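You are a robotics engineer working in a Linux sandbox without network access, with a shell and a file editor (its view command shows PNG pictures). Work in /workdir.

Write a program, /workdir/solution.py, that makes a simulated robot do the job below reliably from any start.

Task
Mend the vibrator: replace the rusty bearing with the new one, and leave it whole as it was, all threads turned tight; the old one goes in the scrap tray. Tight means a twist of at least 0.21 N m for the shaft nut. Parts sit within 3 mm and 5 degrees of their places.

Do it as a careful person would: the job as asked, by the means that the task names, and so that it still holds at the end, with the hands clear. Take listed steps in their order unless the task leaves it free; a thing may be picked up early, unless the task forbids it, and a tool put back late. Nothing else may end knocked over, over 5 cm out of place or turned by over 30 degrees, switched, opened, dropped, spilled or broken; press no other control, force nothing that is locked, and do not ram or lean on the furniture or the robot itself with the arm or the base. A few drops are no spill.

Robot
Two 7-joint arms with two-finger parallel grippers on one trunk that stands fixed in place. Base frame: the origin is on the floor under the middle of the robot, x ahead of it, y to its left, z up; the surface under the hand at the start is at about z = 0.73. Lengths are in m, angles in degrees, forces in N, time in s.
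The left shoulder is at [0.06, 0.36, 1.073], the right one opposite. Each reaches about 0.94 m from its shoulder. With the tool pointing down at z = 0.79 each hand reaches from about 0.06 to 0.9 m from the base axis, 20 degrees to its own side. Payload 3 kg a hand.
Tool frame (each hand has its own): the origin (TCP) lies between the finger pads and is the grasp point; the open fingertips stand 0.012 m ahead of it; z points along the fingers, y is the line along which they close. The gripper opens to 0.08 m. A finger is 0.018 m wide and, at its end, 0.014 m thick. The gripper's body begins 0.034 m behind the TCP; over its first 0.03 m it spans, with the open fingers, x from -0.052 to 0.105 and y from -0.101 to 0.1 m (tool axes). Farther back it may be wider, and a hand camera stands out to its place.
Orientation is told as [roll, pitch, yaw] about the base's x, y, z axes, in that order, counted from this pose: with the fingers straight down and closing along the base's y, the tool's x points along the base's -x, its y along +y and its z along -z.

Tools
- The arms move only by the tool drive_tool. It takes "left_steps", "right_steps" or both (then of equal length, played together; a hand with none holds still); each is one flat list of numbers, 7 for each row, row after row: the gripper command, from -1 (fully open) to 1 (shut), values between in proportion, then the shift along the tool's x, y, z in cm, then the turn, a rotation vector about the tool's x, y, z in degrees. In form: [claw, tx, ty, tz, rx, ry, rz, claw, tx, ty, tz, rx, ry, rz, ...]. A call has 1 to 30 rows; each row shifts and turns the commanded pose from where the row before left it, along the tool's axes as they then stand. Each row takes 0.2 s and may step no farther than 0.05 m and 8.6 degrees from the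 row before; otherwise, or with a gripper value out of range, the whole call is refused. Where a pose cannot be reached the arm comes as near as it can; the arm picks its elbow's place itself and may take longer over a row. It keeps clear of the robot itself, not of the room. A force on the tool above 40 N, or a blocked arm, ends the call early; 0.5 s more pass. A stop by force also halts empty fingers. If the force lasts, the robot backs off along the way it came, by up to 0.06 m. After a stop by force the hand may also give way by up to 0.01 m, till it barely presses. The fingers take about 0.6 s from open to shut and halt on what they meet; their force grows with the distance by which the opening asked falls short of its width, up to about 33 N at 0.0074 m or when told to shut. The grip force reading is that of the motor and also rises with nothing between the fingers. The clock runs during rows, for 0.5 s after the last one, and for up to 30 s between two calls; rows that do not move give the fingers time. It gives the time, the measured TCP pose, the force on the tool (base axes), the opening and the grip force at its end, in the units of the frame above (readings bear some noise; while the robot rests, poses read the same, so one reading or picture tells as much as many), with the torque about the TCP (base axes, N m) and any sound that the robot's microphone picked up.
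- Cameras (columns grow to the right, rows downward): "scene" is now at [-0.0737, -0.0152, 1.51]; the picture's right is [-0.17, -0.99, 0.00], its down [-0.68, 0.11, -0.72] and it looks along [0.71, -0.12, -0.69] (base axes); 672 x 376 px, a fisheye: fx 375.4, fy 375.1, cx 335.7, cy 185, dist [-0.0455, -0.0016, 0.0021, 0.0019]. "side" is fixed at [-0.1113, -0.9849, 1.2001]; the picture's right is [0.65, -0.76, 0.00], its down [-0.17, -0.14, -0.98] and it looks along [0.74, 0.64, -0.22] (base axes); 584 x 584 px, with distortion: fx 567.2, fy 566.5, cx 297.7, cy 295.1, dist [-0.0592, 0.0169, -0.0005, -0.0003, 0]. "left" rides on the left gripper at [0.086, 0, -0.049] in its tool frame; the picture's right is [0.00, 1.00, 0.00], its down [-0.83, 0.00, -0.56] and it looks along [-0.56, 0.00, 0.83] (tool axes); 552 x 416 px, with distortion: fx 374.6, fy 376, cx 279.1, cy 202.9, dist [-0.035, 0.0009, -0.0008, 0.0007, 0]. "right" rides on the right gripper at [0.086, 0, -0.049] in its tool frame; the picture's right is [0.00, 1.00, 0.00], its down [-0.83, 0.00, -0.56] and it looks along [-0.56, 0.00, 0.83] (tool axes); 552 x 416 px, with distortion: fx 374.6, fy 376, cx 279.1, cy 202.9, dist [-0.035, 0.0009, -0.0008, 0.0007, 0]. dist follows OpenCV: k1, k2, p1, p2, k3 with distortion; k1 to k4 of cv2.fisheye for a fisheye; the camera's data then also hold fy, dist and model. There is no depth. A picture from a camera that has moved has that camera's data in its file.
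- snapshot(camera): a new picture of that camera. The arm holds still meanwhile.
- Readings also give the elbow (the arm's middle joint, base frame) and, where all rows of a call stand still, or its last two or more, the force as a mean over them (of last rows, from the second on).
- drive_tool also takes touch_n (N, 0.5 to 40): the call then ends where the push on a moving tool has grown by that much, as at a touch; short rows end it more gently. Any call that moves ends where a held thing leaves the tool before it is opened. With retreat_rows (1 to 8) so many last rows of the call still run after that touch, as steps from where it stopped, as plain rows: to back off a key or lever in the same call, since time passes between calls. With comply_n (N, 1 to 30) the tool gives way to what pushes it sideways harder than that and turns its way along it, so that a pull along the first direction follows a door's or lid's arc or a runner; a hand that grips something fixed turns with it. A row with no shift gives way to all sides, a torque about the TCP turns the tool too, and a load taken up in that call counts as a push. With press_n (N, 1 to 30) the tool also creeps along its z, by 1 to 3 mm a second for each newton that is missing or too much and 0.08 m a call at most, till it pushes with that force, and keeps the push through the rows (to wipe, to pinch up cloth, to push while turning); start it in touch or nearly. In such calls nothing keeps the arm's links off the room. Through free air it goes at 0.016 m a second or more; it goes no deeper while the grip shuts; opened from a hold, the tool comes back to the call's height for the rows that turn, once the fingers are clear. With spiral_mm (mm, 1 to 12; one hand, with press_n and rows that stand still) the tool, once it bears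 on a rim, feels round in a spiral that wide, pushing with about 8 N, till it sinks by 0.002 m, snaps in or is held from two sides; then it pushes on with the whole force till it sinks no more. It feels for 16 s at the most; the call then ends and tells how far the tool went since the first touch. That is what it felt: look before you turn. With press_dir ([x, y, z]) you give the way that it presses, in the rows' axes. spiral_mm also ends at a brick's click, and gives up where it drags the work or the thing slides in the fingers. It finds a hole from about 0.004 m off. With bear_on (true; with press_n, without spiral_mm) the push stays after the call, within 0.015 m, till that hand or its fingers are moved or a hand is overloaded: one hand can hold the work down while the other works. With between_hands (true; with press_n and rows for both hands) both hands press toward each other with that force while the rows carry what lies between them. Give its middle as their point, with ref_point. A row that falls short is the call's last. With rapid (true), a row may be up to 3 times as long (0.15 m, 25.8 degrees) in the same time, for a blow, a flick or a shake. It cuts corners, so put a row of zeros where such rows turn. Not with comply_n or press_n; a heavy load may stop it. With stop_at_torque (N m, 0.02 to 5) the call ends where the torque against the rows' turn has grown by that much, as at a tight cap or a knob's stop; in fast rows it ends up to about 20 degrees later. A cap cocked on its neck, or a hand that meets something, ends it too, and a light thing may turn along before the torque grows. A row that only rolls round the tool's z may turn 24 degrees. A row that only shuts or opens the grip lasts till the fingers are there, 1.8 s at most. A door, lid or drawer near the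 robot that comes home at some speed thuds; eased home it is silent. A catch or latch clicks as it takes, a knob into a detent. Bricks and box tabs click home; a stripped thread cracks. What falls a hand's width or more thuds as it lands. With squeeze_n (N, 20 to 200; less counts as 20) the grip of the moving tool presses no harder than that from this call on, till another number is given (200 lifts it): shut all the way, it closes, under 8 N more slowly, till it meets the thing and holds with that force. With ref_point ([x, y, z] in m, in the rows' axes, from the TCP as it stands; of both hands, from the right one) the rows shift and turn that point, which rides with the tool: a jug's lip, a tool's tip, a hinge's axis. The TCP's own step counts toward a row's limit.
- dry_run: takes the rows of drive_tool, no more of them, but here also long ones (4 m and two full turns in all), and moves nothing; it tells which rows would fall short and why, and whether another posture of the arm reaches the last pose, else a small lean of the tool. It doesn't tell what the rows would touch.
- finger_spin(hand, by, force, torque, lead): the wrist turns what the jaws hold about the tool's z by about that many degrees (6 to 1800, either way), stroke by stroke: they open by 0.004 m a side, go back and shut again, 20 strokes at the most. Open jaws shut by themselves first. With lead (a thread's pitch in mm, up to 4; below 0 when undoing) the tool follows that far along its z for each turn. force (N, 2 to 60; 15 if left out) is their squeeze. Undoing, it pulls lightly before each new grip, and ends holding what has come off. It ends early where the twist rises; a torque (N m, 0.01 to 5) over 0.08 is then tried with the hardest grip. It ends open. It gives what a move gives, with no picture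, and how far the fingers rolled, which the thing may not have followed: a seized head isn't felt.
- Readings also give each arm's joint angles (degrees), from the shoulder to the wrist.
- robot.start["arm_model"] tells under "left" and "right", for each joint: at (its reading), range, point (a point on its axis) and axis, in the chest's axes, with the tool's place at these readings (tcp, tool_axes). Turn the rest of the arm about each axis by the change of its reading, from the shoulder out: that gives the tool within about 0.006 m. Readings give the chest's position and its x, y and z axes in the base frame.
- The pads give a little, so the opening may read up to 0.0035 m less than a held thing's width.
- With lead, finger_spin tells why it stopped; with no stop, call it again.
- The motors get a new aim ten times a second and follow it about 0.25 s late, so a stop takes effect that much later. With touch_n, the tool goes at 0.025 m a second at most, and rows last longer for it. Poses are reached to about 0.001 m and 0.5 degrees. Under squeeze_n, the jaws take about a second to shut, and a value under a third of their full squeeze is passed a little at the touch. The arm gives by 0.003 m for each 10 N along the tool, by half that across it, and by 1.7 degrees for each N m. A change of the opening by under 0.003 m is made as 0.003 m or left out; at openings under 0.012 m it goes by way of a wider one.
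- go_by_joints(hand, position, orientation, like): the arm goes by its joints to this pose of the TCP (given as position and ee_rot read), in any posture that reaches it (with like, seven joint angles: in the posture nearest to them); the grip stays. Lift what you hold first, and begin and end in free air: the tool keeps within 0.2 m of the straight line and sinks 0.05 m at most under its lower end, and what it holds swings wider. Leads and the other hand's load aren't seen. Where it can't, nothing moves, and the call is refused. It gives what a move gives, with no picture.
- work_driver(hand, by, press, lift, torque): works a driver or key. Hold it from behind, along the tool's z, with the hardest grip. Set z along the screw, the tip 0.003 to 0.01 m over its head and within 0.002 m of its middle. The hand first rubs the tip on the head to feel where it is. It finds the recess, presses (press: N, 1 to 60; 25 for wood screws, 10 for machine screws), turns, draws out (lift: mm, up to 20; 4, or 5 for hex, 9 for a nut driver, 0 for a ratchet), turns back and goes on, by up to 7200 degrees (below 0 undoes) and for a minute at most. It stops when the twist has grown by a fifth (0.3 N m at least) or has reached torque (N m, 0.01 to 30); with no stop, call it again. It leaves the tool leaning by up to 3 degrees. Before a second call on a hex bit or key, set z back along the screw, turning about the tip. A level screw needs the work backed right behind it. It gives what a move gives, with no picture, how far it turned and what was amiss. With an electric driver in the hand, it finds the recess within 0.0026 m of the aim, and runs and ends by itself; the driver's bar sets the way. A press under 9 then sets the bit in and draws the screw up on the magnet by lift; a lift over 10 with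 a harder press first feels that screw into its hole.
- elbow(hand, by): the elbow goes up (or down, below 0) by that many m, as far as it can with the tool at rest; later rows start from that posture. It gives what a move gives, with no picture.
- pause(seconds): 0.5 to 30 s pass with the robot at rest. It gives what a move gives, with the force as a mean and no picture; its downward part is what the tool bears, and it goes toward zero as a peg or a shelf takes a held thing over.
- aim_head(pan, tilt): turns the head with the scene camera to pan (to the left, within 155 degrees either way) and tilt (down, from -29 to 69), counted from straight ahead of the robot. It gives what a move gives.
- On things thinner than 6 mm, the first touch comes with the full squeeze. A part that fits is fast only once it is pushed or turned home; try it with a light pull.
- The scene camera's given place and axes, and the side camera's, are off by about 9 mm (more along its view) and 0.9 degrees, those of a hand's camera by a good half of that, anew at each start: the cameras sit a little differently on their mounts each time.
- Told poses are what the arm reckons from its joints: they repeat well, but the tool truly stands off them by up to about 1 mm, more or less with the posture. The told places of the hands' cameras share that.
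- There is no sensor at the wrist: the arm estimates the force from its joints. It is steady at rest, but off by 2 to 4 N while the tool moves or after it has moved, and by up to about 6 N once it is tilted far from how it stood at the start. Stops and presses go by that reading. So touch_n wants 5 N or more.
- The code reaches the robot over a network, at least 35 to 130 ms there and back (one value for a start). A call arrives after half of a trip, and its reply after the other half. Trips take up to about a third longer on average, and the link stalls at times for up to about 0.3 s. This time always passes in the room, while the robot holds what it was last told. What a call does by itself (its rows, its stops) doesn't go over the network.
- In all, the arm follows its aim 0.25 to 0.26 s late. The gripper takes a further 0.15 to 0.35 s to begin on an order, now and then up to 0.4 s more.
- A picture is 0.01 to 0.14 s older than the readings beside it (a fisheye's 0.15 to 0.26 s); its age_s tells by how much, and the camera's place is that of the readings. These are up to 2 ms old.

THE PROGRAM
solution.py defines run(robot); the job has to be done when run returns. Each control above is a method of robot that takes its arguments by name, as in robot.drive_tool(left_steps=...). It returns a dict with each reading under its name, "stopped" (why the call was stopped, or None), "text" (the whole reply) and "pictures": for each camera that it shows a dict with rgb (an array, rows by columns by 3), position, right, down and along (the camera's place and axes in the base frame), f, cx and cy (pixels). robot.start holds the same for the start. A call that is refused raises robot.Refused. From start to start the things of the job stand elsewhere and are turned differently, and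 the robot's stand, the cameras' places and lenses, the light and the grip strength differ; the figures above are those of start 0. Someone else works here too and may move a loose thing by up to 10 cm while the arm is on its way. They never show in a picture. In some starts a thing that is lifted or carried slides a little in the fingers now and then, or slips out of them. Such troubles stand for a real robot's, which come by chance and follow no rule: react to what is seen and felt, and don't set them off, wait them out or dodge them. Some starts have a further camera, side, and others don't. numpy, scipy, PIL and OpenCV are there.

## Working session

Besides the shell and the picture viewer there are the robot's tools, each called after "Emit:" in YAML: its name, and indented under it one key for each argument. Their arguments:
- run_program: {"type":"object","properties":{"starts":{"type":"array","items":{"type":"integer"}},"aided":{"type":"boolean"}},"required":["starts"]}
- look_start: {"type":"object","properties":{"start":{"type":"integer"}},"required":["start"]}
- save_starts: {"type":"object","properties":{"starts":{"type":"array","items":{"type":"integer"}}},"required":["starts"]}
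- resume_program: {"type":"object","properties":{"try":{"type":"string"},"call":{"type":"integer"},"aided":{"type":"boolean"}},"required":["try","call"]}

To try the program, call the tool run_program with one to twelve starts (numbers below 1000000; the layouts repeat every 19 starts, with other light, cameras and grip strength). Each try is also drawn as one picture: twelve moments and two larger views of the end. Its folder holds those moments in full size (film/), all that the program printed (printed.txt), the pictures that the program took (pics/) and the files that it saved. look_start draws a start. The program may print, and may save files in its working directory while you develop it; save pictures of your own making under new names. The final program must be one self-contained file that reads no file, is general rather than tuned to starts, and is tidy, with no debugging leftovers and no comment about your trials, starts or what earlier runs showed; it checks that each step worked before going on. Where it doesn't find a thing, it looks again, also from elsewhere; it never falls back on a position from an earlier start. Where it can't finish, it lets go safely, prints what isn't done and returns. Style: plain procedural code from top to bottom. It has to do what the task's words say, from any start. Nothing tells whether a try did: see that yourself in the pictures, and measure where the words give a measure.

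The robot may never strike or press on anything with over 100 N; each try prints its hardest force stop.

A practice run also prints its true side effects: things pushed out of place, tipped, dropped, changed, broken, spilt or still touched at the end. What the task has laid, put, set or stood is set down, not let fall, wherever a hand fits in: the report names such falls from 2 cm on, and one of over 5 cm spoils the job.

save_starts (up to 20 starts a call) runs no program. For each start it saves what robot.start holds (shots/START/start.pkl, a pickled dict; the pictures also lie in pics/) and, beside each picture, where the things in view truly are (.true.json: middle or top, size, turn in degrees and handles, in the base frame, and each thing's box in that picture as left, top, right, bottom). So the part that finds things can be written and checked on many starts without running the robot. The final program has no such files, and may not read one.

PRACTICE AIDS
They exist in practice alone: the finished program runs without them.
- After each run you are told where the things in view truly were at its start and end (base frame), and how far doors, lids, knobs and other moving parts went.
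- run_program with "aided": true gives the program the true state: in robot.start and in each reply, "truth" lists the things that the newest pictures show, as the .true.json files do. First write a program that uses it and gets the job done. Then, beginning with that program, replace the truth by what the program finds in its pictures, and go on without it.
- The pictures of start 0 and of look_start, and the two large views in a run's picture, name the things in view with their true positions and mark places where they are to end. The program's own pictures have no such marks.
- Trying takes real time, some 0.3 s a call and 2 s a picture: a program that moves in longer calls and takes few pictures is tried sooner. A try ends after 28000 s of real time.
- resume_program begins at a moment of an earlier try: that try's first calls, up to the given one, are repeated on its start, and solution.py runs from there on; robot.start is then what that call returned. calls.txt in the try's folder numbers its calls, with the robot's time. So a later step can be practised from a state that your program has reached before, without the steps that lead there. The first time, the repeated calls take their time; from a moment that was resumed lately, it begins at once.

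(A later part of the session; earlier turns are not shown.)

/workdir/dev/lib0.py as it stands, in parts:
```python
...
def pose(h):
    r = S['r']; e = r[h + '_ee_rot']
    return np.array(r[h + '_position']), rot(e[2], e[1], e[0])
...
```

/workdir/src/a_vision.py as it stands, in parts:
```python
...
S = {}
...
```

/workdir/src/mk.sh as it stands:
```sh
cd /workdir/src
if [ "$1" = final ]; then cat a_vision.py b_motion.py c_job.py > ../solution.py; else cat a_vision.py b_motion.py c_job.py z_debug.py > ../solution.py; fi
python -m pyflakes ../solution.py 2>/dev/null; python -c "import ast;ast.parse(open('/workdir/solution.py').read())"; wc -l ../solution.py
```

```bash
cd /workdir/src; cat c_job.py
```

```text
# ---------------------------------------------------------------- looking around

STUD_TOP = TABLE + 0.161
SEAT = {'cover': 0.080, 'nut': 0.143, 'upper weight': 0.131, 'lower weight': 0.119, 'spacer': 0.107,
        'old bearing': 0.087, 'new bearing': 0.087}
GOOD_FIT = 0.45


def head_view():
    """A picture of the table from the head, with both arms out of the way."""
    for hand in SIDE:
        park(hand)
    view = look('scene')
    view['eye'] = view['eye'] + S['head shift']
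    return view


def survey():
    """Find the motor, the tray and the new bearing roughly, and map the leaflet and the bare table."""
    for pan, tilt in ((0, 47), (15, 42), (-15, 52)):
        call('aim_head', pan=pan, tilt=tilt)
        call('pause', seconds=0.5)
        view = head_view()
        image, seen = from_above(view, (0.45, -0.35), MAP_CELL, (100, 140), TABLE)
        S['white']['scene'] = np.median(image[seen], axis=0)
        for name, z in (('cover', TABLE + SEAT['cover']), ('tray', TABLE), ('new bearing', TABLE)):
            found = guesses(view, name, np.array([0.7, 0, z]), 0.55)
            if found and found[0][1] > 0.4:
                S['at'][name] = found[0][0]
        if len(S['at']) == 3:
            break
    if 'cover' not in S['at']:
        raise RuntimeError('the motor is not to be seen')
    S['axis'] = S['at']['cover'][0]
    map_table(view)
    S['main'] = min(SIDE, key=lambda hand: np.linalg.norm(shoulder(hand) - S['axis']) - 0.02 * SIDE[hand])
    hand = use(S['main'])
    rough = S['axis']
    pose = spot_part(hand, 'cover', rough, 0.13)
    if pose is None:
        raise RuntimeError('the hand camera does not show the cover')
    S['head shift'] = pose[0] - rough
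    view['eye'] = view['eye'] + S['head shift']
    S['at'] = {name: (p + S['head shift'], R) for name, (p, R) in S['at'].items()}
    S['axis'] = pose[0]
    map_table(view)


def map_table(view):
    image, seen = from_above(view, MAP_CORNER, MAP_CELL, MAP_SHAPE, TABLE)
    shade = cv2.GaussianBlur(image / S['white']['scene'], (0, 0), 1.2)
    x, y = np.indices(MAP_SHAPE) * MAP_CELL + (MAP_CORNER - S['axis'][:2])[:, None, None]
    white = seen & (shade.min(2) > 1.3) & (x > -0.1) & (np.abs(y) < 0.7)
    white = cv2.morphologyEx(white.astype(np.uint8), cv2.MORPH_OPEN, np.ones((3, 3)))
    count, labels, stats, _ = cv2.connectedComponentsWithStats(grown(white, 0.01))
    S['leaflet'] = np.zeros(MAP_SHAPE, np.float32)
    for label in range(1, count):
        if stats[label, cv2.CC_STAT_AREA] * MAP_CELL ** 2 > 0.02:
            outline = hull(np.argwhere((labels == label) & (white > 0))[:, ::-1])
            cv2.fillConvexPoly(S['leaflet'], outline.astype(np.int32), TABLE + 0.27)
    grey = seen & (shade.min(2) > 0.68) & (shade.max(2) < 1.4) & (np.ptp(shade, axis=2) < 0.15)
    near = (x > -0.36) & (x < 0.02) & (np.abs(y) < 0.55)
    S['bare'] = near & (grown((~grey).astype(np.uint8), 0.06) == 0) & (grown(S['leaflet'], 0.16) == 0)


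def camera_on(hand, point, distance, yaw, pitch=0):
    """The tool pose from which the hand's camera looks at a point."""
    R = tool_axes(yaw, pitch)
    return point - R @ (np.array([0.086, 0, -0.049]) + distance * np.array([-0.56, 0, 0.83])), R


def use(hand):
    """Put the other arm aside; at a hand's first use, learn how its camera sits."""
    park('left' if hand == 'right' else 'right')
    side = SIDE[hand]
    for attempt in range(3):
        if hand in S['white']:
            return hand
        room = terrain(None, 0.14)
        spots = np.argwhere(S['bare'] & (room < TABLE + 0.04)) * MAP_CELL + MAP_CORNER
        wish = (S['axis'][0] - 0.2 - 0.04 * attempt, -side * (0.2 + 0.08 * attempt))
        centre = np.r_[spots[np.linalg.norm(spots - wish, axis=1).argmin()], TABLE]
        ahead = bearing(hand, centre)
        S['claw'][hand] = -1
        views = []
        for distance, yaw, pitch in ((0.3, 0, 0), (0.17, -20, 0), (0.17, 80, 0), (0.18, 170, 0),
                                     (0.18, 120, 42), (0.3, 120, 42)):
            goal = camera_on(hand, centre, distance, ahead + side * yaw, pitch)
            move(hand, goal) if views else travel(hand, goal)
            views.append(look(hand))
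        if fit_mount(hand, views, centre) < 0.0006:
            S['white'][hand] = np.median(np.vstack([v['image'][v['free'] > 0][::20] for v in views]), axis=0)
    if hand not in S['white']:
        raise RuntimeError(f'the {hand} camera could not be calibrated')
    return hand


def in_front(name):
    """What may hide a part that sits on the motor."""
    if name not in S['stack'] or name == 'cover':
        return []
    above = [(other, S['at'][other]) for other in S['stack'] if SEAT[other] > SEAT[name] and other in S['at']]
    return above + [('shaft', (np.r_[S['axis'][:2], TABLE + SEAT['old bearing']], np.eye(3)))]


def see(view, name, centre, reach):
    """The part's pose if the view shows it standing near centre; the pose is then remembered."""
    for pose, quality in find(view, name, centre, reach, in_front(name)):
        taken = [other for other, (p, _) in S['at'].items() if other != name and other not in S['stack']
                 and other != 'tray' and np.linalg.norm(p - pose[0]) < 0.012]
        if quality > GOOD_FIT and (not taken or name in S['stack']):
            S['at'][name] = pose
            return pose
    return None


def spot_part(hand, name, centre, reach):
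    """Look for a part around centre from high up, from one side and then from others."""
    for yaw in (0, 50, -50):
        target = centre + UP * PARTS[name]['height']
        goal = camera_on(hand, target, 0.36 if centre[2] < TABLE + 0.01 else 0.22, bearing(hand, centre) + yaw)
        if in_reach(hand, goal):
            travel(hand, goal)
            pose = see(look(hand), name, centre, reach)
            if pose is not None:
                return pose
    return None


def nearest_hand(point):
    return min(SIDE, key=lambda hand: np.linalg.norm(shoulder(hand) - point) - 0.15 * (hand == S['main']))


def locate(name):
    """Find a part that is not where it was thought to be."""
    last = S['at'].pop(name, (S['axis'],))[0] * [1, 1, 0] + UP * TABLE
    if spot_part(use(nearest_hand(last)), name, last, 0.2):
        return
    for (p, _), _ in guesses(head_view(), name, np.r_[S['axis'][:2], TABLE], 0.65):
        if spot_part(use(nearest_hand(p)), name, p, 0.1):
            return
    for x, y in ((-0.25, 0), (-0.25, -0.3), (0, -0.25), (0.15, 0), (0, 0.25), (-0.25, 0.3)):
        p = np.r_[S['axis'][:2] + [x, y], TABLE]
        if spot_part(use(nearest_hand(p)), name, p, 0.25):
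            return
    raise RuntimeError(f'the {name} is not to be found')


# ---------------------------------------------------------------- taking hold and setting down

# The TCP in the part's frame, the width between the fingers, and the tool's pitch at the motor:
# over the spacer and the bearing an upright hand would meet the end of the shaft.
GRIP = {'cover': ([0, 0, 0.107], 0.0255, 0), 'nut': ([0, 0, 0.016], 0.0285, 0),
        'upper weight': ([0.0115, 0, 0.0135], 0.0525, 0), 'lower weight': ([0.0115, 0, 0.0135], 0.0525, 0),
        'spacer': ([0, 0, 0.0135], 0.027, 42),
        'old bearing': ([0, 0, 0.021], 0.04, 42), 'new bearing': ([0, 0, 0.021], 0.04, 42)}


def open_width(name):
    return min(GRIP[name][1] + 0.024, 0.08)


def grip_pose(name, pose, yaw, pitch):
    return pose[0] + pose[1] @ GRIP[name][0] + UP * 0.003 * pitch / 42, tool_axes(yaw, pitch)


def motor_yaw(name):
    """The tool's yaw for taking a part off the motor and putting it on."""
    hand = S['main']
    if 'weight' in name:
        middle = mid_yaw(hand, S['axis'])
        return middle + wrap(S['weight yaw'] + 90 - middle, 180)
    return 125 * SIDE[hand] if GRIP[name][2] else 0


def holds(hand, name):
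    return abs(S['now'][hand + '_opening'] - GRIP[name][1]) < 0.005 and S['now'][hand + '_gripper_force'] > 10


def close_on(hand, name):
    jaws(hand, 0)
    if not holds(hand, name):
        jaws(hand, open_width(name))
        raise RuntimeError(f'the fingers missed the {name}')
    S['held'] = {name: (hand, compose(inverse(tool(hand)), S['at'][name]))}


def let_go(hand, name):
    S['at'][name] = compose(tool(hand), S['held'][name][1])
    S['held'] = {}
    jaws(hand, open_width(name))


def check_hold(hand, name):
    """Measure how the part lies in the fingers; returns that pose in the tool's frame."""
    if not holds(hand, name):
        raise RuntimeError(f'the {name} has left the fingers')
    view = look(hand)
    p, R = compose(tool(hand), S['held'][name][1])
    pose, quality = fit(view, name, (p, R), [1.5, 1.5, 0.3, 0.5, 0.5, 3])
    position, axes = tool(hand)
    starts = [(p, R)]
    if quality < 0.65:
        starts += [(position + turn(a * axes[:, 1]) @ (p - position) + axes @ [x, 0, z], turn(a * axes[:, 1]) @ R)
                   for a in (0, -10, 10) for x in (0, -0.005, 0.005) for z in (0, 0.005, 0.01)]
    slid, slid_quality = max((fit(view, name, start, [3, 3, 3, 5, 5, 5], blur=6) for start in starts),
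                             key=lambda result: result[1])
    if slid_quality > quality + 0.07:
        pose, quality = slid, slid_quality
    if quality < GOOD_FIT:
        raise RuntimeError(f'it is not clear how the {name} lies in the fingers')
    S['held'] = {name: (hand, compose(inverse(tool(hand)), pose))}
    return S['held'][name][1]


def choose_grip(name, choices):
    """The first of the choices (hand, yaw, pitch) that is in reach and has room."""
    for margin in (0.03, 0.012, 0.005):
        room = terrain(name, margin)
        for hand, yaw, pitch in choices:
            goal = grip_pose(name, S['at'][name], yaw, pitch)
            if in_reach(hand, goal) and has_room(hand, goal, open_width(name), room):
                return hand, yaw, pitch
    return None


def pick_up(name, hand, yaw, pitch):
    """Take a part off the table; returns False where it has been moved and needs another plan."""
    use(hand)
    S['claw'][hand] = claw_for(open_width(name))
    planned = S['at'][name]
    travel(hand, raised(grip_pose(name, planned, yaw, pitch), 0.06))
    pose = see(look(hand), name, planned[0], 0.12)
    if pose is None:
        locate(name)
        return False
    turned = wrap(yaw_of(pose[1]) - yaw_of(planned[1]), PARTS[name]['period']) if name[-3:] in 'ghting' else 0
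    if np.linalg.norm(pose[0] - planned[0]) > 0.012 or abs(turned) > 12:
        return False
    if name == 'nut':
        turned = wrap(yaw_of(pose[1]) - yaw, 30)
    goal = grip_pose(name, pose, yaw + turned, pitch)
    settle(hand, raised(goal, 0.03))
    for force in (8, 12):
        if not feel(hand, goal[0][2], force, 0.004) or tool(hand)[0][2] < goal[0][2] + 0.002:
            break
    else:
        raise RuntimeError(f'the fingers met something above the {name}')
    close_on(hand, name)
    return True


def lower_onto(hand, name, z):
    """Lower the held part till it stands on a surface at height z, and let go."""
    rest = z + (tool(hand)[0] - compose(tool(hand), S['held'][name][1])[0])[2]
    for force in (7, 11):
        if not feel(hand, rest - 0.012, force):
            raise RuntimeError(f'nothing bears the {name}')
        if tool(hand)[0][2] < rest + 0.003:
            break
    if tool(hand)[0][2] > rest + 0.012:
        raise RuntimeError(f'something lies under the {name}')
    let_go(hand, name)
    move(hand, raised(S['aim'][hand], 0.06))


def set_down(name, wish, yaws=(), both=False):
    """Stand the held part on a free place near wish, turned to one of yaws if the arm can do that."""
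    hand, held = S['held'][name]
    room = terrain(name, 0.03)
    present = yaw_of(compose(S['aim'][hand], held)[1])
    spots = free_spots(name, wish)[:80]
    for yaw, spot in ((yaw, spot) for yaw in [*yaws, present, present + 45, present - 45] for spot in spots):
        goal = compose((spot, level(yaw)), inverse(held))
        shared = not both or all(np.linalg.norm((spot - shoulder(h))[:2]) < 0.7 for h in SIDE)
        if shared and in_reach(hand, goal, 0.03) and has_room(hand, goal, open_width(name), room):
            break
    else:
        raise RuntimeError(f'there is no place for the {name}')
    travel(hand, raised(goal, 0.022))
    lower_onto(hand, name, TABLE)
    if see(look(hand), name, spot, 0.12) is None:
        locate(name)


def yaw_choices(name, hand, pitch):
    """Tool yaws at which the part can be gripped where it lies, the handiest first."""
    p, R = S['at'][name]
    best = bearing(hand, p) + 160 * SIDE[hand] if pitch else mid_yaw(hand, p)
    yaws = yaw_of(R) + (np.array([90, 270]) if 'weight' in name else np.arange(0, 360, 15))
    return sorted(yaws, key=lambda yaw: abs(wrap(yaw - best)))


def restage(name):
    """Move a part to where the main arm can take it in the way that the motor needs."""
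    hands = sorted(SIDE, key=lambda hand: hand != S['main'])
    grip = choose_grip(name, [(hand, yaw, pitch) for pitch in (0, 20, 35) for hand in hands
                              for yaw in yaw_choices(name, hand, pitch)])
    if grip is None:
        raise RuntimeError(f'no hand can get at the {name}')
    if pick_up(name, *grip):
        home, present = yaw_of(S['home'][name][1]), yaw_of(S['at'][name][1])
        period = PARTS[name]['period'] or 30
        wanted = present + wrap(home - present, period)
        set_down(name, S['axis'] - [0.23, 0, 0], (wanted, wanted + period, (wanted + present) / 2),
                 both=grip[0] != S['main'])


# ---------------------------------------------------------------- the nut

def nut_stroke(hand, start, by, swing=22.5, **options):
    """Grip the nut at tool yaw start and turn it by that angle, anticlockwise if above 0."""
    p = S['aim'][hand][0]
    back = start - wrist_yaw(hand, S['aim'][hand])
    rows = []
    if abs(back) > 1:
        S['claw'][hand] = claw_for(0.04)
        count = int(abs(back) / 22.5) + 1
        rows += still(hand) + [[S['claw'][hand], 0, 0, 0, 0, 0, -back / count]] * count + still(hand)
    S['claw'][hand] = 1
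    drive(hand, rows + still(hand))
    if not holds(hand, 'nut'):
        raise RuntimeError('the fingers missed the nut')
    count = int(abs(by) / swing - 0.01) + 1
    return drive(hand, [[1, 0, 0, 0, 0, 0, -by / count]] * count + still(hand, 2), **options)


def stroke_ends(hand, nut_yaw):
    """The ends of the wrist's stroke, with the nut's corners in the grooves of the pads at both."""
    low = mid_yaw(hand, S['axis']) - 135
    low += wrap(nut_yaw - low, 30)
    return low, low + 270


def nut_height(hand, turns):
    settle(hand, (S['axis'] * [1, 1, 0] + UP * (TABLE + SEAT['nut'] + 0.016 + 0.00125 * turns), S['aim'][hand][1]))


def unscrew(hand):
    """Turn the nut till a light pull lifts it off its thread."""
    low, high = stroke_ends(hand, yaw_of(S['at']['nut'][1]))
    for stroke in range(16):
        turns = min(0.75 * stroke, 5.6)
        move(hand, at_height(S['aim'][hand], TABLE + SEAT['nut'] + 0.0165 + 0.00125 * turns))
        nut_stroke(hand, low, high - low, 12 if stroke == 0 else 22.5)
        if stroke >= 7:
            S['at']['nut'] = raised(S['home']['nut'], 0.007)
            close_on(hand, 'nut')
            if not feel(hand, tool(hand)[0][2] + 0.008, 7, 0.002):
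                return
            S['held'] = {}
    raise RuntimeError('the nut does not come off')


def twist(hand):
    return S['now'][hand + '_moment'][2]


def tighten(hand):
    """Run the nut down and turn it tight; returns the twist that it bore."""
    low, high = stroke_ends(hand, wrist_yaw(hand, S['aim'][hand]))
    base = TABLE + SEAT['nut'] + 0.0165
    for stroke in range(16):
        jaws(hand, 0.04)
        move(hand, at_height(S['aim'][hand], base + max(0.007 - 0.00094 * (stroke + 0.5), 0)))
        if stroke < 6:
            nut_stroke(hand, high, low - high)
            continue
        nut_stroke(hand, high, -6)
        free = twist(hand)
        while wrist_yaw(hand, S['aim'][hand]) > low + 40:
            left = wrist_yaw(hand, S['aim'][hand]) - low - 30
            count = int(left / 8) + 1
            drive(hand, [[1, 0, 0, 0, 0, 0, left / count]] * count + still(hand, 2), stop_at_torque=0.2)
            drive(hand, [[1, 0, 0, 0, 0, 0, 2]] + still(hand, 2))
            print('TW', stroke, wrist_yaw(hand, S['aim'][hand]), free, twist(hand))
            if twist(hand) - free > 0.15:
                for _ in range(12):
                    if twist(hand) - free > 0.36:
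                        return twist(hand) - free
                    drive(hand, [[1, 0, 0, 0, 0, 0, 3]] + still(hand, 2))
                    print('TW+', wrist_yaw(hand, S['aim'][hand]), twist(hand))
    raise RuntimeError('the nut does not come tight')


# ---------------------------------------------------------------- the steps of the job

def take_off(name):
    """Take the topmost part off the motor and stand it on the table."""
    hand = use(S['main'])
    seat = np.r_[S['axis'][:2], TABLE + SEAT[name]]
    S['claw'][hand] = claw_for(open_width(name))
    if name == 'nut':
        travel(hand, raised(grip_pose(name, (seat, np.eye(3)), 0, 0), 0.05))
        view = look(hand)
        weight = see(view, name, seat, 0.01) and see(view, 'upper weight', seat - UP * 0.012, 0.004)
        if not weight:
            raise RuntimeError('nut and weights are not to be seen')
        S['weight yaw'] = yaw_of(weight[1])
    yaw = motor_yaw(name)
    expected = S['at'].get(name, (seat, level(S['weight yaw'])))
    goal = grip_pose(name, expected, yaw, GRIP[name][2])
    travel(hand, at_height(goal, max(goal[0][2], STUD_TOP) + 0.025))
    settle(hand, S['aim'][hand])
    for force in (8, 12):
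        if not feel(hand, goal[0][2], force, 0.004) or tool(hand)[0][2] < goal[0][2] + 0.002:
            break
    else:
        raise RuntimeError(f'the fingers met something above the {name}')
    pose = see(look(hand), name, seat, 0.006)
    if pose is None:
        raise RuntimeError(f'the {name} is not to be seen on the motor')
    S['home'][name] = pose[0], level(S['weight yaw']) if 'weight' in name else pose[1]
    if 'weight' in name:
        yaw += wrap(yaw_of(pose[1]) - S['weight yaw'])
    settle(hand, grip_pose(name, pose, yaw, GRIP[name][2]))
    if name == 'nut':
        S['axis'] = pose[0]
        unscrew(hand)
    else:
        close_on(hand, name)
    clear = tool(hand)[0][2] + STUD_TOP + 0.008 - compose(tool(hand), S['held'][name][1])[0][2]
    if name == 'cover':
        move(hand, raised(S['aim'][hand], 0.016), 0.002, touch_n=40)
    for force in (12, 18):
        if not feel(hand, clear, force, 0.005):
            break
    else:
        raise RuntimeError(f'the {name} sticks on the shaft')
    S['stack'].remove(name)
    side = SIDE[hand]
    if name == 'old bearing':
        S['home']['new bearing'] = S['home'][name]
        set_down(name, np.array([S['axis'][0] - 0.23, 0]), both=True)
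    else:
        set_down(name, S['axis'][:2] + ([-0.18, -0.36 * side] if name == 'cover' else [-0.23, -0.14 * side]))


def tray_goal(hand, held):
    """A tool pose that stands the held bearing inside the tray, or None."""
    p, R = S['at']['tray']
    load = held[0] + PARTS['old bearing']['points'][::4] @ held[1].T
    grip_yaw = wrist_yaw(hand, compose((p, np.eye(3)), inverse(held)))
    pitch = lean(inverse(held))
    best = bearing(hand, p) + 172 * SIDE[hand] if pitch > 10 else mid_yaw(hand, p)
    offsets = sorted(block((-0.04, 0.04), (-0.025, 0.025), (0.004, 0.004))[::2], key=np.linalg.norm)
    for margin, spare in ((0.015, 0.015), (0.01, 0.008), (0.005, 0.004)):
        room = terrain('old bearing', margin)
        for change in (0, -15, 15, -30, 30, -45, 45, -60, 60, -90, 90):
            for offset in offsets:
                goal = compose((p + R @ offset, level(best + change - grip_yaw)), inverse(held))
                if in_reach(hand, goal, spare) and has_room(hand, goal, open_width('old bearing'), room, load):
                    return goal
    return None


def in_tray(name):
    x, y, _ = compose(inverse(S['at']['tray']), S['at'][name])[0]
    return abs(x) < 0.07 and abs(y) < 0.05


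def scrap(name):
    """Lay the rusty bearing in the tray."""
    for _ in range(4):
        hand = min(SIDE, key=lambda hand: np.linalg.norm(shoulder(hand) - S['at']['tray'][0]))
        if spot_part(use(hand), 'tray', S['at']['tray'][0], 0.15) is None:
            locate('tray')
        grips = []
        for pitch in (0, 20, 35):
            grip = choose_grip(name, [(hand, yaw, pitch) for yaw in yaw_choices(name, hand, pitch)])
            if grip:
                goal = tray_goal(hand, compose(inverse(grip_pose(name, S['at'][name], *grip[1:])), S['at'][name]))
                grips += [(not in_reach(hand, goal, 0.02), grip)] if goal else []
        if not grips:
            raise RuntimeError('the tray is out of reach')
        grip = next((grip for tight, grip in grips if not tight), grips[-1][1])
        if pick_up(name, *grip):
            break
    for _ in range(3):
        tray = S['at']['tray']
        goal = tray_goal(hand, S['held'][name][1])
        if goal is None:
            raise RuntimeError('the tray is out of reach')
        travel(hand, raised(goal, 0.17))
        if see(look(hand), 'tray', tray[0], 0.12) is None:
            raise RuntimeError('the tray is not to be seen')
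        if np.linalg.norm(S['at']['tray'][0] - tray[0]) < 0.004:
            break
    move(hand, raised(goal, 0.04))
    lower_onto(hand, name, TABLE + 0.004)
    if see(look(hand), name, S['at'][name][0], 0.03) is None or not in_tray(name):
        raise RuntimeError('the old bearing is not to be seen in the tray')


def fitting_grips(name):
    """The grips with which the main arm can carry a part from the table straight onto the motor."""
    hand, yaw, pitch = S['main'], motor_yaw(name), GRIP[name][2]
    if name in ('cover', 'nut', 'spacer'):
        return [(hand, yaw + change, pitch) for change in (0, 30, -30, 60, -60, 90, -90, 120, -120)]
    turned = wrap(yaw_of(S['at'][name][1]) - yaw_of(S['home'][name][1]), PARTS[name]['period'])
    return [(hand, yaw + turned, pitch)] if 'weight' in name or abs(turned) < 25 else []


def seat_goal(hand, name, held):
    """The tool pose that puts the held part at its home."""
    p, R = S['home'][name]
    turned = wrap(wrist_yaw(hand, compose((p, R), inverse(held))) - motor_yaw(name))
    if name == 'cover':
        R = level(yaw_of(compose(tool(hand), held)[1]))
    elif name in ('nut', 'spacer'):
        R = level(-turned) @ R
    elif name == 'new bearing':
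        R = level(wrap(turned, 180) - turned) @ R
    else:
        R = level(1.5) @ R
    return compose((p, R), inverse(held))


def put_on(name):
    """Fetch a part from the table and fit it to the motor."""
    hand = S['main']
    for _ in range(8):
        grip = choose_grip(name, fitting_grips(name))
        if grip is None:
            restage(name)
        elif pick_up(name, *grip):
            break
    else:
        raise RuntimeError(f'the {name} could not be picked up')
    over = STUD_TOP + 0.005 - S['home'][name][0][2]
    travel(hand, raised(seat_goal(hand, name, S['held'][name][1]), over + 0.008))
    short = {'nut': 0.007, 'cover': 0.012}.get(name, 0)
    for nudge in ((0, 0), (0, 0), (1, 0), (-1, 0), (0, 1), (0, -1)):
        goal = seat_goal(hand, name, check_hold(hand, name))
        goal = goal[0] + np.r_[nudge, 0] * 0.0012, goal[1]
        settle(hand, raised(goal, over))
        for force in (7, 12):
            feel(hand, goal[0][2] + min(short, 0.007) * (name == 'nut') - 0.005, force)
            if tool(hand)[0][2] < goal[0][2] + short + 0.0015:
                break
        else:
            move(hand, raised(goal, over), 0.005)
            continue
        break
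    else:
        raise RuntimeError(f'the {name} does not go onto the shaft')
    if name == 'cover':
        S['heard'] = []
        feel(hand, goal[0][2] - 0.014, 36, 0.0015)
        print('COVER', S['heard'], tool(hand)[0][2] - goal[0][2])
    let_go(hand, name)
    S['stack'].append(name)
    if name == 'nut':
        print('TIGHT', tighten(hand))
        jaws(hand, open_width(name))
    rise(hand, max(STUD_TOP, tool(hand)[0][2]) + 0.03)
    view = look(hand)
    pose = see(view, name, S['home'][name][0], 0.01)
    if name == 'nut':
        print('WEIGHT', yaw_of(see(view, 'upper weight', S['home']['upper weight'][0], 0.004)[1]) - S['weight yaw'])
    if pose is None or np.linalg.norm(pose[0] - S['home'][name][0]) > 0.0025:
        raise RuntimeError(f'the {name} is not in its place')


def run(robot):
    S.clear()
    S.update({'robot': robot, 'now': dict(robot.start), 'mount': {}, 'white': {}, 'head shift': np.zeros(3),
              'at': {}, 'home': {}, 'held': {}, 'heard': [], 'weight yaw': 0.0, 'claw': {'left': -1, 'right': -1},
              'stack': ['old bearing', 'spacer', 'lower weight', 'upper weight', 'nut', 'cover']})
    S['aim'] = {hand: tool(hand) for hand in SIDE}
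    survey()
    for name in S['stack'][::-1]:
        take_off(name)
    scrap('old bearing')
    for name in ('new bearing', 'spacer', 'lower weight', 'upper weight', 'nut', 'cover'):
        put_on(name)
    for hand in SIDE:
        park(hand)
```

```bash
cd /workdir/src; python - <<'E'
s=open('c_job.py').read()
s=s.replace("""    S['at'] = {name: (p + S['head shift'], R) for name, (p, R) in S['at'].items()}
    S['axis'] = pose[0]""","""    S['at'] = {name: (p + S['head shift'], R) for name, (p, R) in S['at'].items()} | {'cover': pose}
    S['axis'] = pose[0]""")
open('c_job.py','w').write(s)
E
sh mk.sh; python --version
```

```text
1236 ../solution.py
Python 3.13.15
```

View /workdir/start0/pics/000_scene.png

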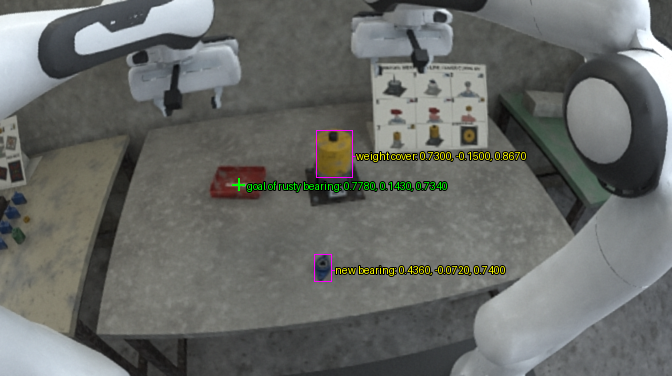

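Emit:
run_program:
  starts: [0]
  aided: true

```text
start 0: the program ran to its end; ended at 365 s after 203 calls; force stops 0; side effects: vb old is still touched; picture: runs/012_start0/film.png
truly, at the start (base frame, m): new bearing middle [0.436, -0.072, 0.74], turned -19.0 degrees; weight cover middle [0.73, -0.15, 0.867], turned -90.0 degrees; scrap tray top [0.778, 0.143, 0.734], turned -102.0 degrees
truly, at the end (base frame, m): new bearing middle [0.436, -0.072, 0.74], turned -19.0 degrees; spacer collar middle [0.38, 0.042, 0.736], turned -90.0 degrees; half-moon weight middle [0.549, -0.019, 0.736], turned -90.0 degrees; half-moon weight middle [0.55, -0.299, 0.736], turned -90.0 degrees; shaft nut middle [0.48, -0.199, 0.738], turned -81.0 degrees; weight cover middle [0.54, -0.5, 0.786], turned -90.0 degrees; rusty bearing middle [0.772, 0.126, 0.915], turned -77.0 degrees; scrap tray top [0.778, 0.143, 0.734], turned -102.0 degrees; scrap tray middle [0.778, 0.143, 0.745], turned -102.0 degrees
ove<travel<pick_up<scrap l n=14  p [0.5008, 0.1013, 0.9499] e [0.4, 0.1, -74.9] F [-3.5, 1.0, -0.3] Mz -0.08 o 0.0639 g 0.1 
#193 [351] move<travel<pick_up<scrap l n=5  p [0.5016, 0.1011, 0.8107] e [0.4, 0.1, -74.9] F [-1.6, 1.9, 0.8] Mz 0.01 o 0.0639 g 0.0 
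#194 [351] look<pick_up<scrap<run PIC left
      find old bearing [500.3, 101.1, 730.0] yaw 90.0 tilt 0.0 q 0.67 [0.15, 0.14, 0.11]
#195 [353] move<settle<pick_up<scrap l n=2  p [0.5019, 0.1018, 0.7811] e [0.4, 0.1, -74.9] F [-3.1, -0.3, 1.5] Mz 0.05 o 0.0639 g 0.0 
#196 [354] move<settle<pick_up<scrap l n=2  p [0.5008, 0.101, 0.7812] e [0.4, 0.1, -74.9] F [-4.6, -1.2, 1.1] Mz -0.02 o 0.0639 g 0.0 
#197 [355] move<settle<pick_up<scrap l n=2  p [0.5008, 0.101, 0.7812] e [0.4, 0.1, -74.9] F [-4.6, -1.3, 1.2] Mz -0.02 o 0.0639 g 0.0 
#198 [357] move<feel<pick_up<scrap l n=9 {'touch_n': 8} p [0.5008, 0.1009, 0.7507] e [0.4, 0.1, -74.9] F [-2.4, -0.2, 1.9] Mz 0.15 o 0.0639 g 0.0 
#199 [360] jaws<close_on<pick_up<scrap l n=2  p [0.5007, 0.1001, 0.7508] e [0.4, 0.1, -74.9] F [-0.7, -0.7, 0.9] Mz 0.13 o 0.0384 g 32.6 
#200 [362] move<rise<travel<scrap l n=6  p [0.4995, 0.0998, 0.9494] e [0.4, 0.1, -74.9] F [-2.2, 2.0, -1.9] Mz 0.19 o 0.0384 g 32.6 
#201 [364] move<travel<scrap<run l n=8  p [0.7714, 0.1259, 0.95] e [0.7, 0.1, -62.0] F [-1.7, 1.7, -1.7] Mz 0.26 o 0.0384 g 33.1 
#202 [365] move<travel<scrap<run l n=2  p [0.7721, 0.1255, 0.9256] e [0.8, 0.1, -61.9] F [-2.1, 0.6, -2.2] Mz 0.11 o 0.0384 g 32.6 
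#203 [365] look<scrap<run<run PIC left
        T rusty bearing [0.772, 0.126, 0.915] -77.0 0
      find tray [778.1, 144.9, 730.0] yaw 78.1 tilt 0.0 q 0.28 [0.23, 0.19, 0.18]
Traceback (most recent call last):
  File "solution.py", line 1232, in run
    try: _run(robot)
         ~~~~^^^^^^^
  File "solution.py", line 1173, in run
    scrap('old bearing')
    ~~~~~^^^^^^^^^^^^^^^
  File "solution.py", line 1228, in inner
    return f(*a, **k)
  File "solution.py", line 1085, in scrap
    raise RuntimeError('the tray is not to be seen')
RuntimeError: the tray is not to be seen
Traceback (most recent call last):
  File "solution.py", line 1232, in run
    try: _run(robot)
         ~~~~^^^^^^^
  File "solution.py", line 1173, in run
    scrap('old bearing')
    ~~~~~^^^^^^^^^^^^^^^
  File "solution.py", line 1228, in inner
    return f(*a, **k)
  File "solution.py", line 1085, in scrap
    raise RuntimeError('the tray is not to be seen')
RuntimeError: the tray is not to be seen

END 365.0 calls 203 pics 38 cpu 7
```

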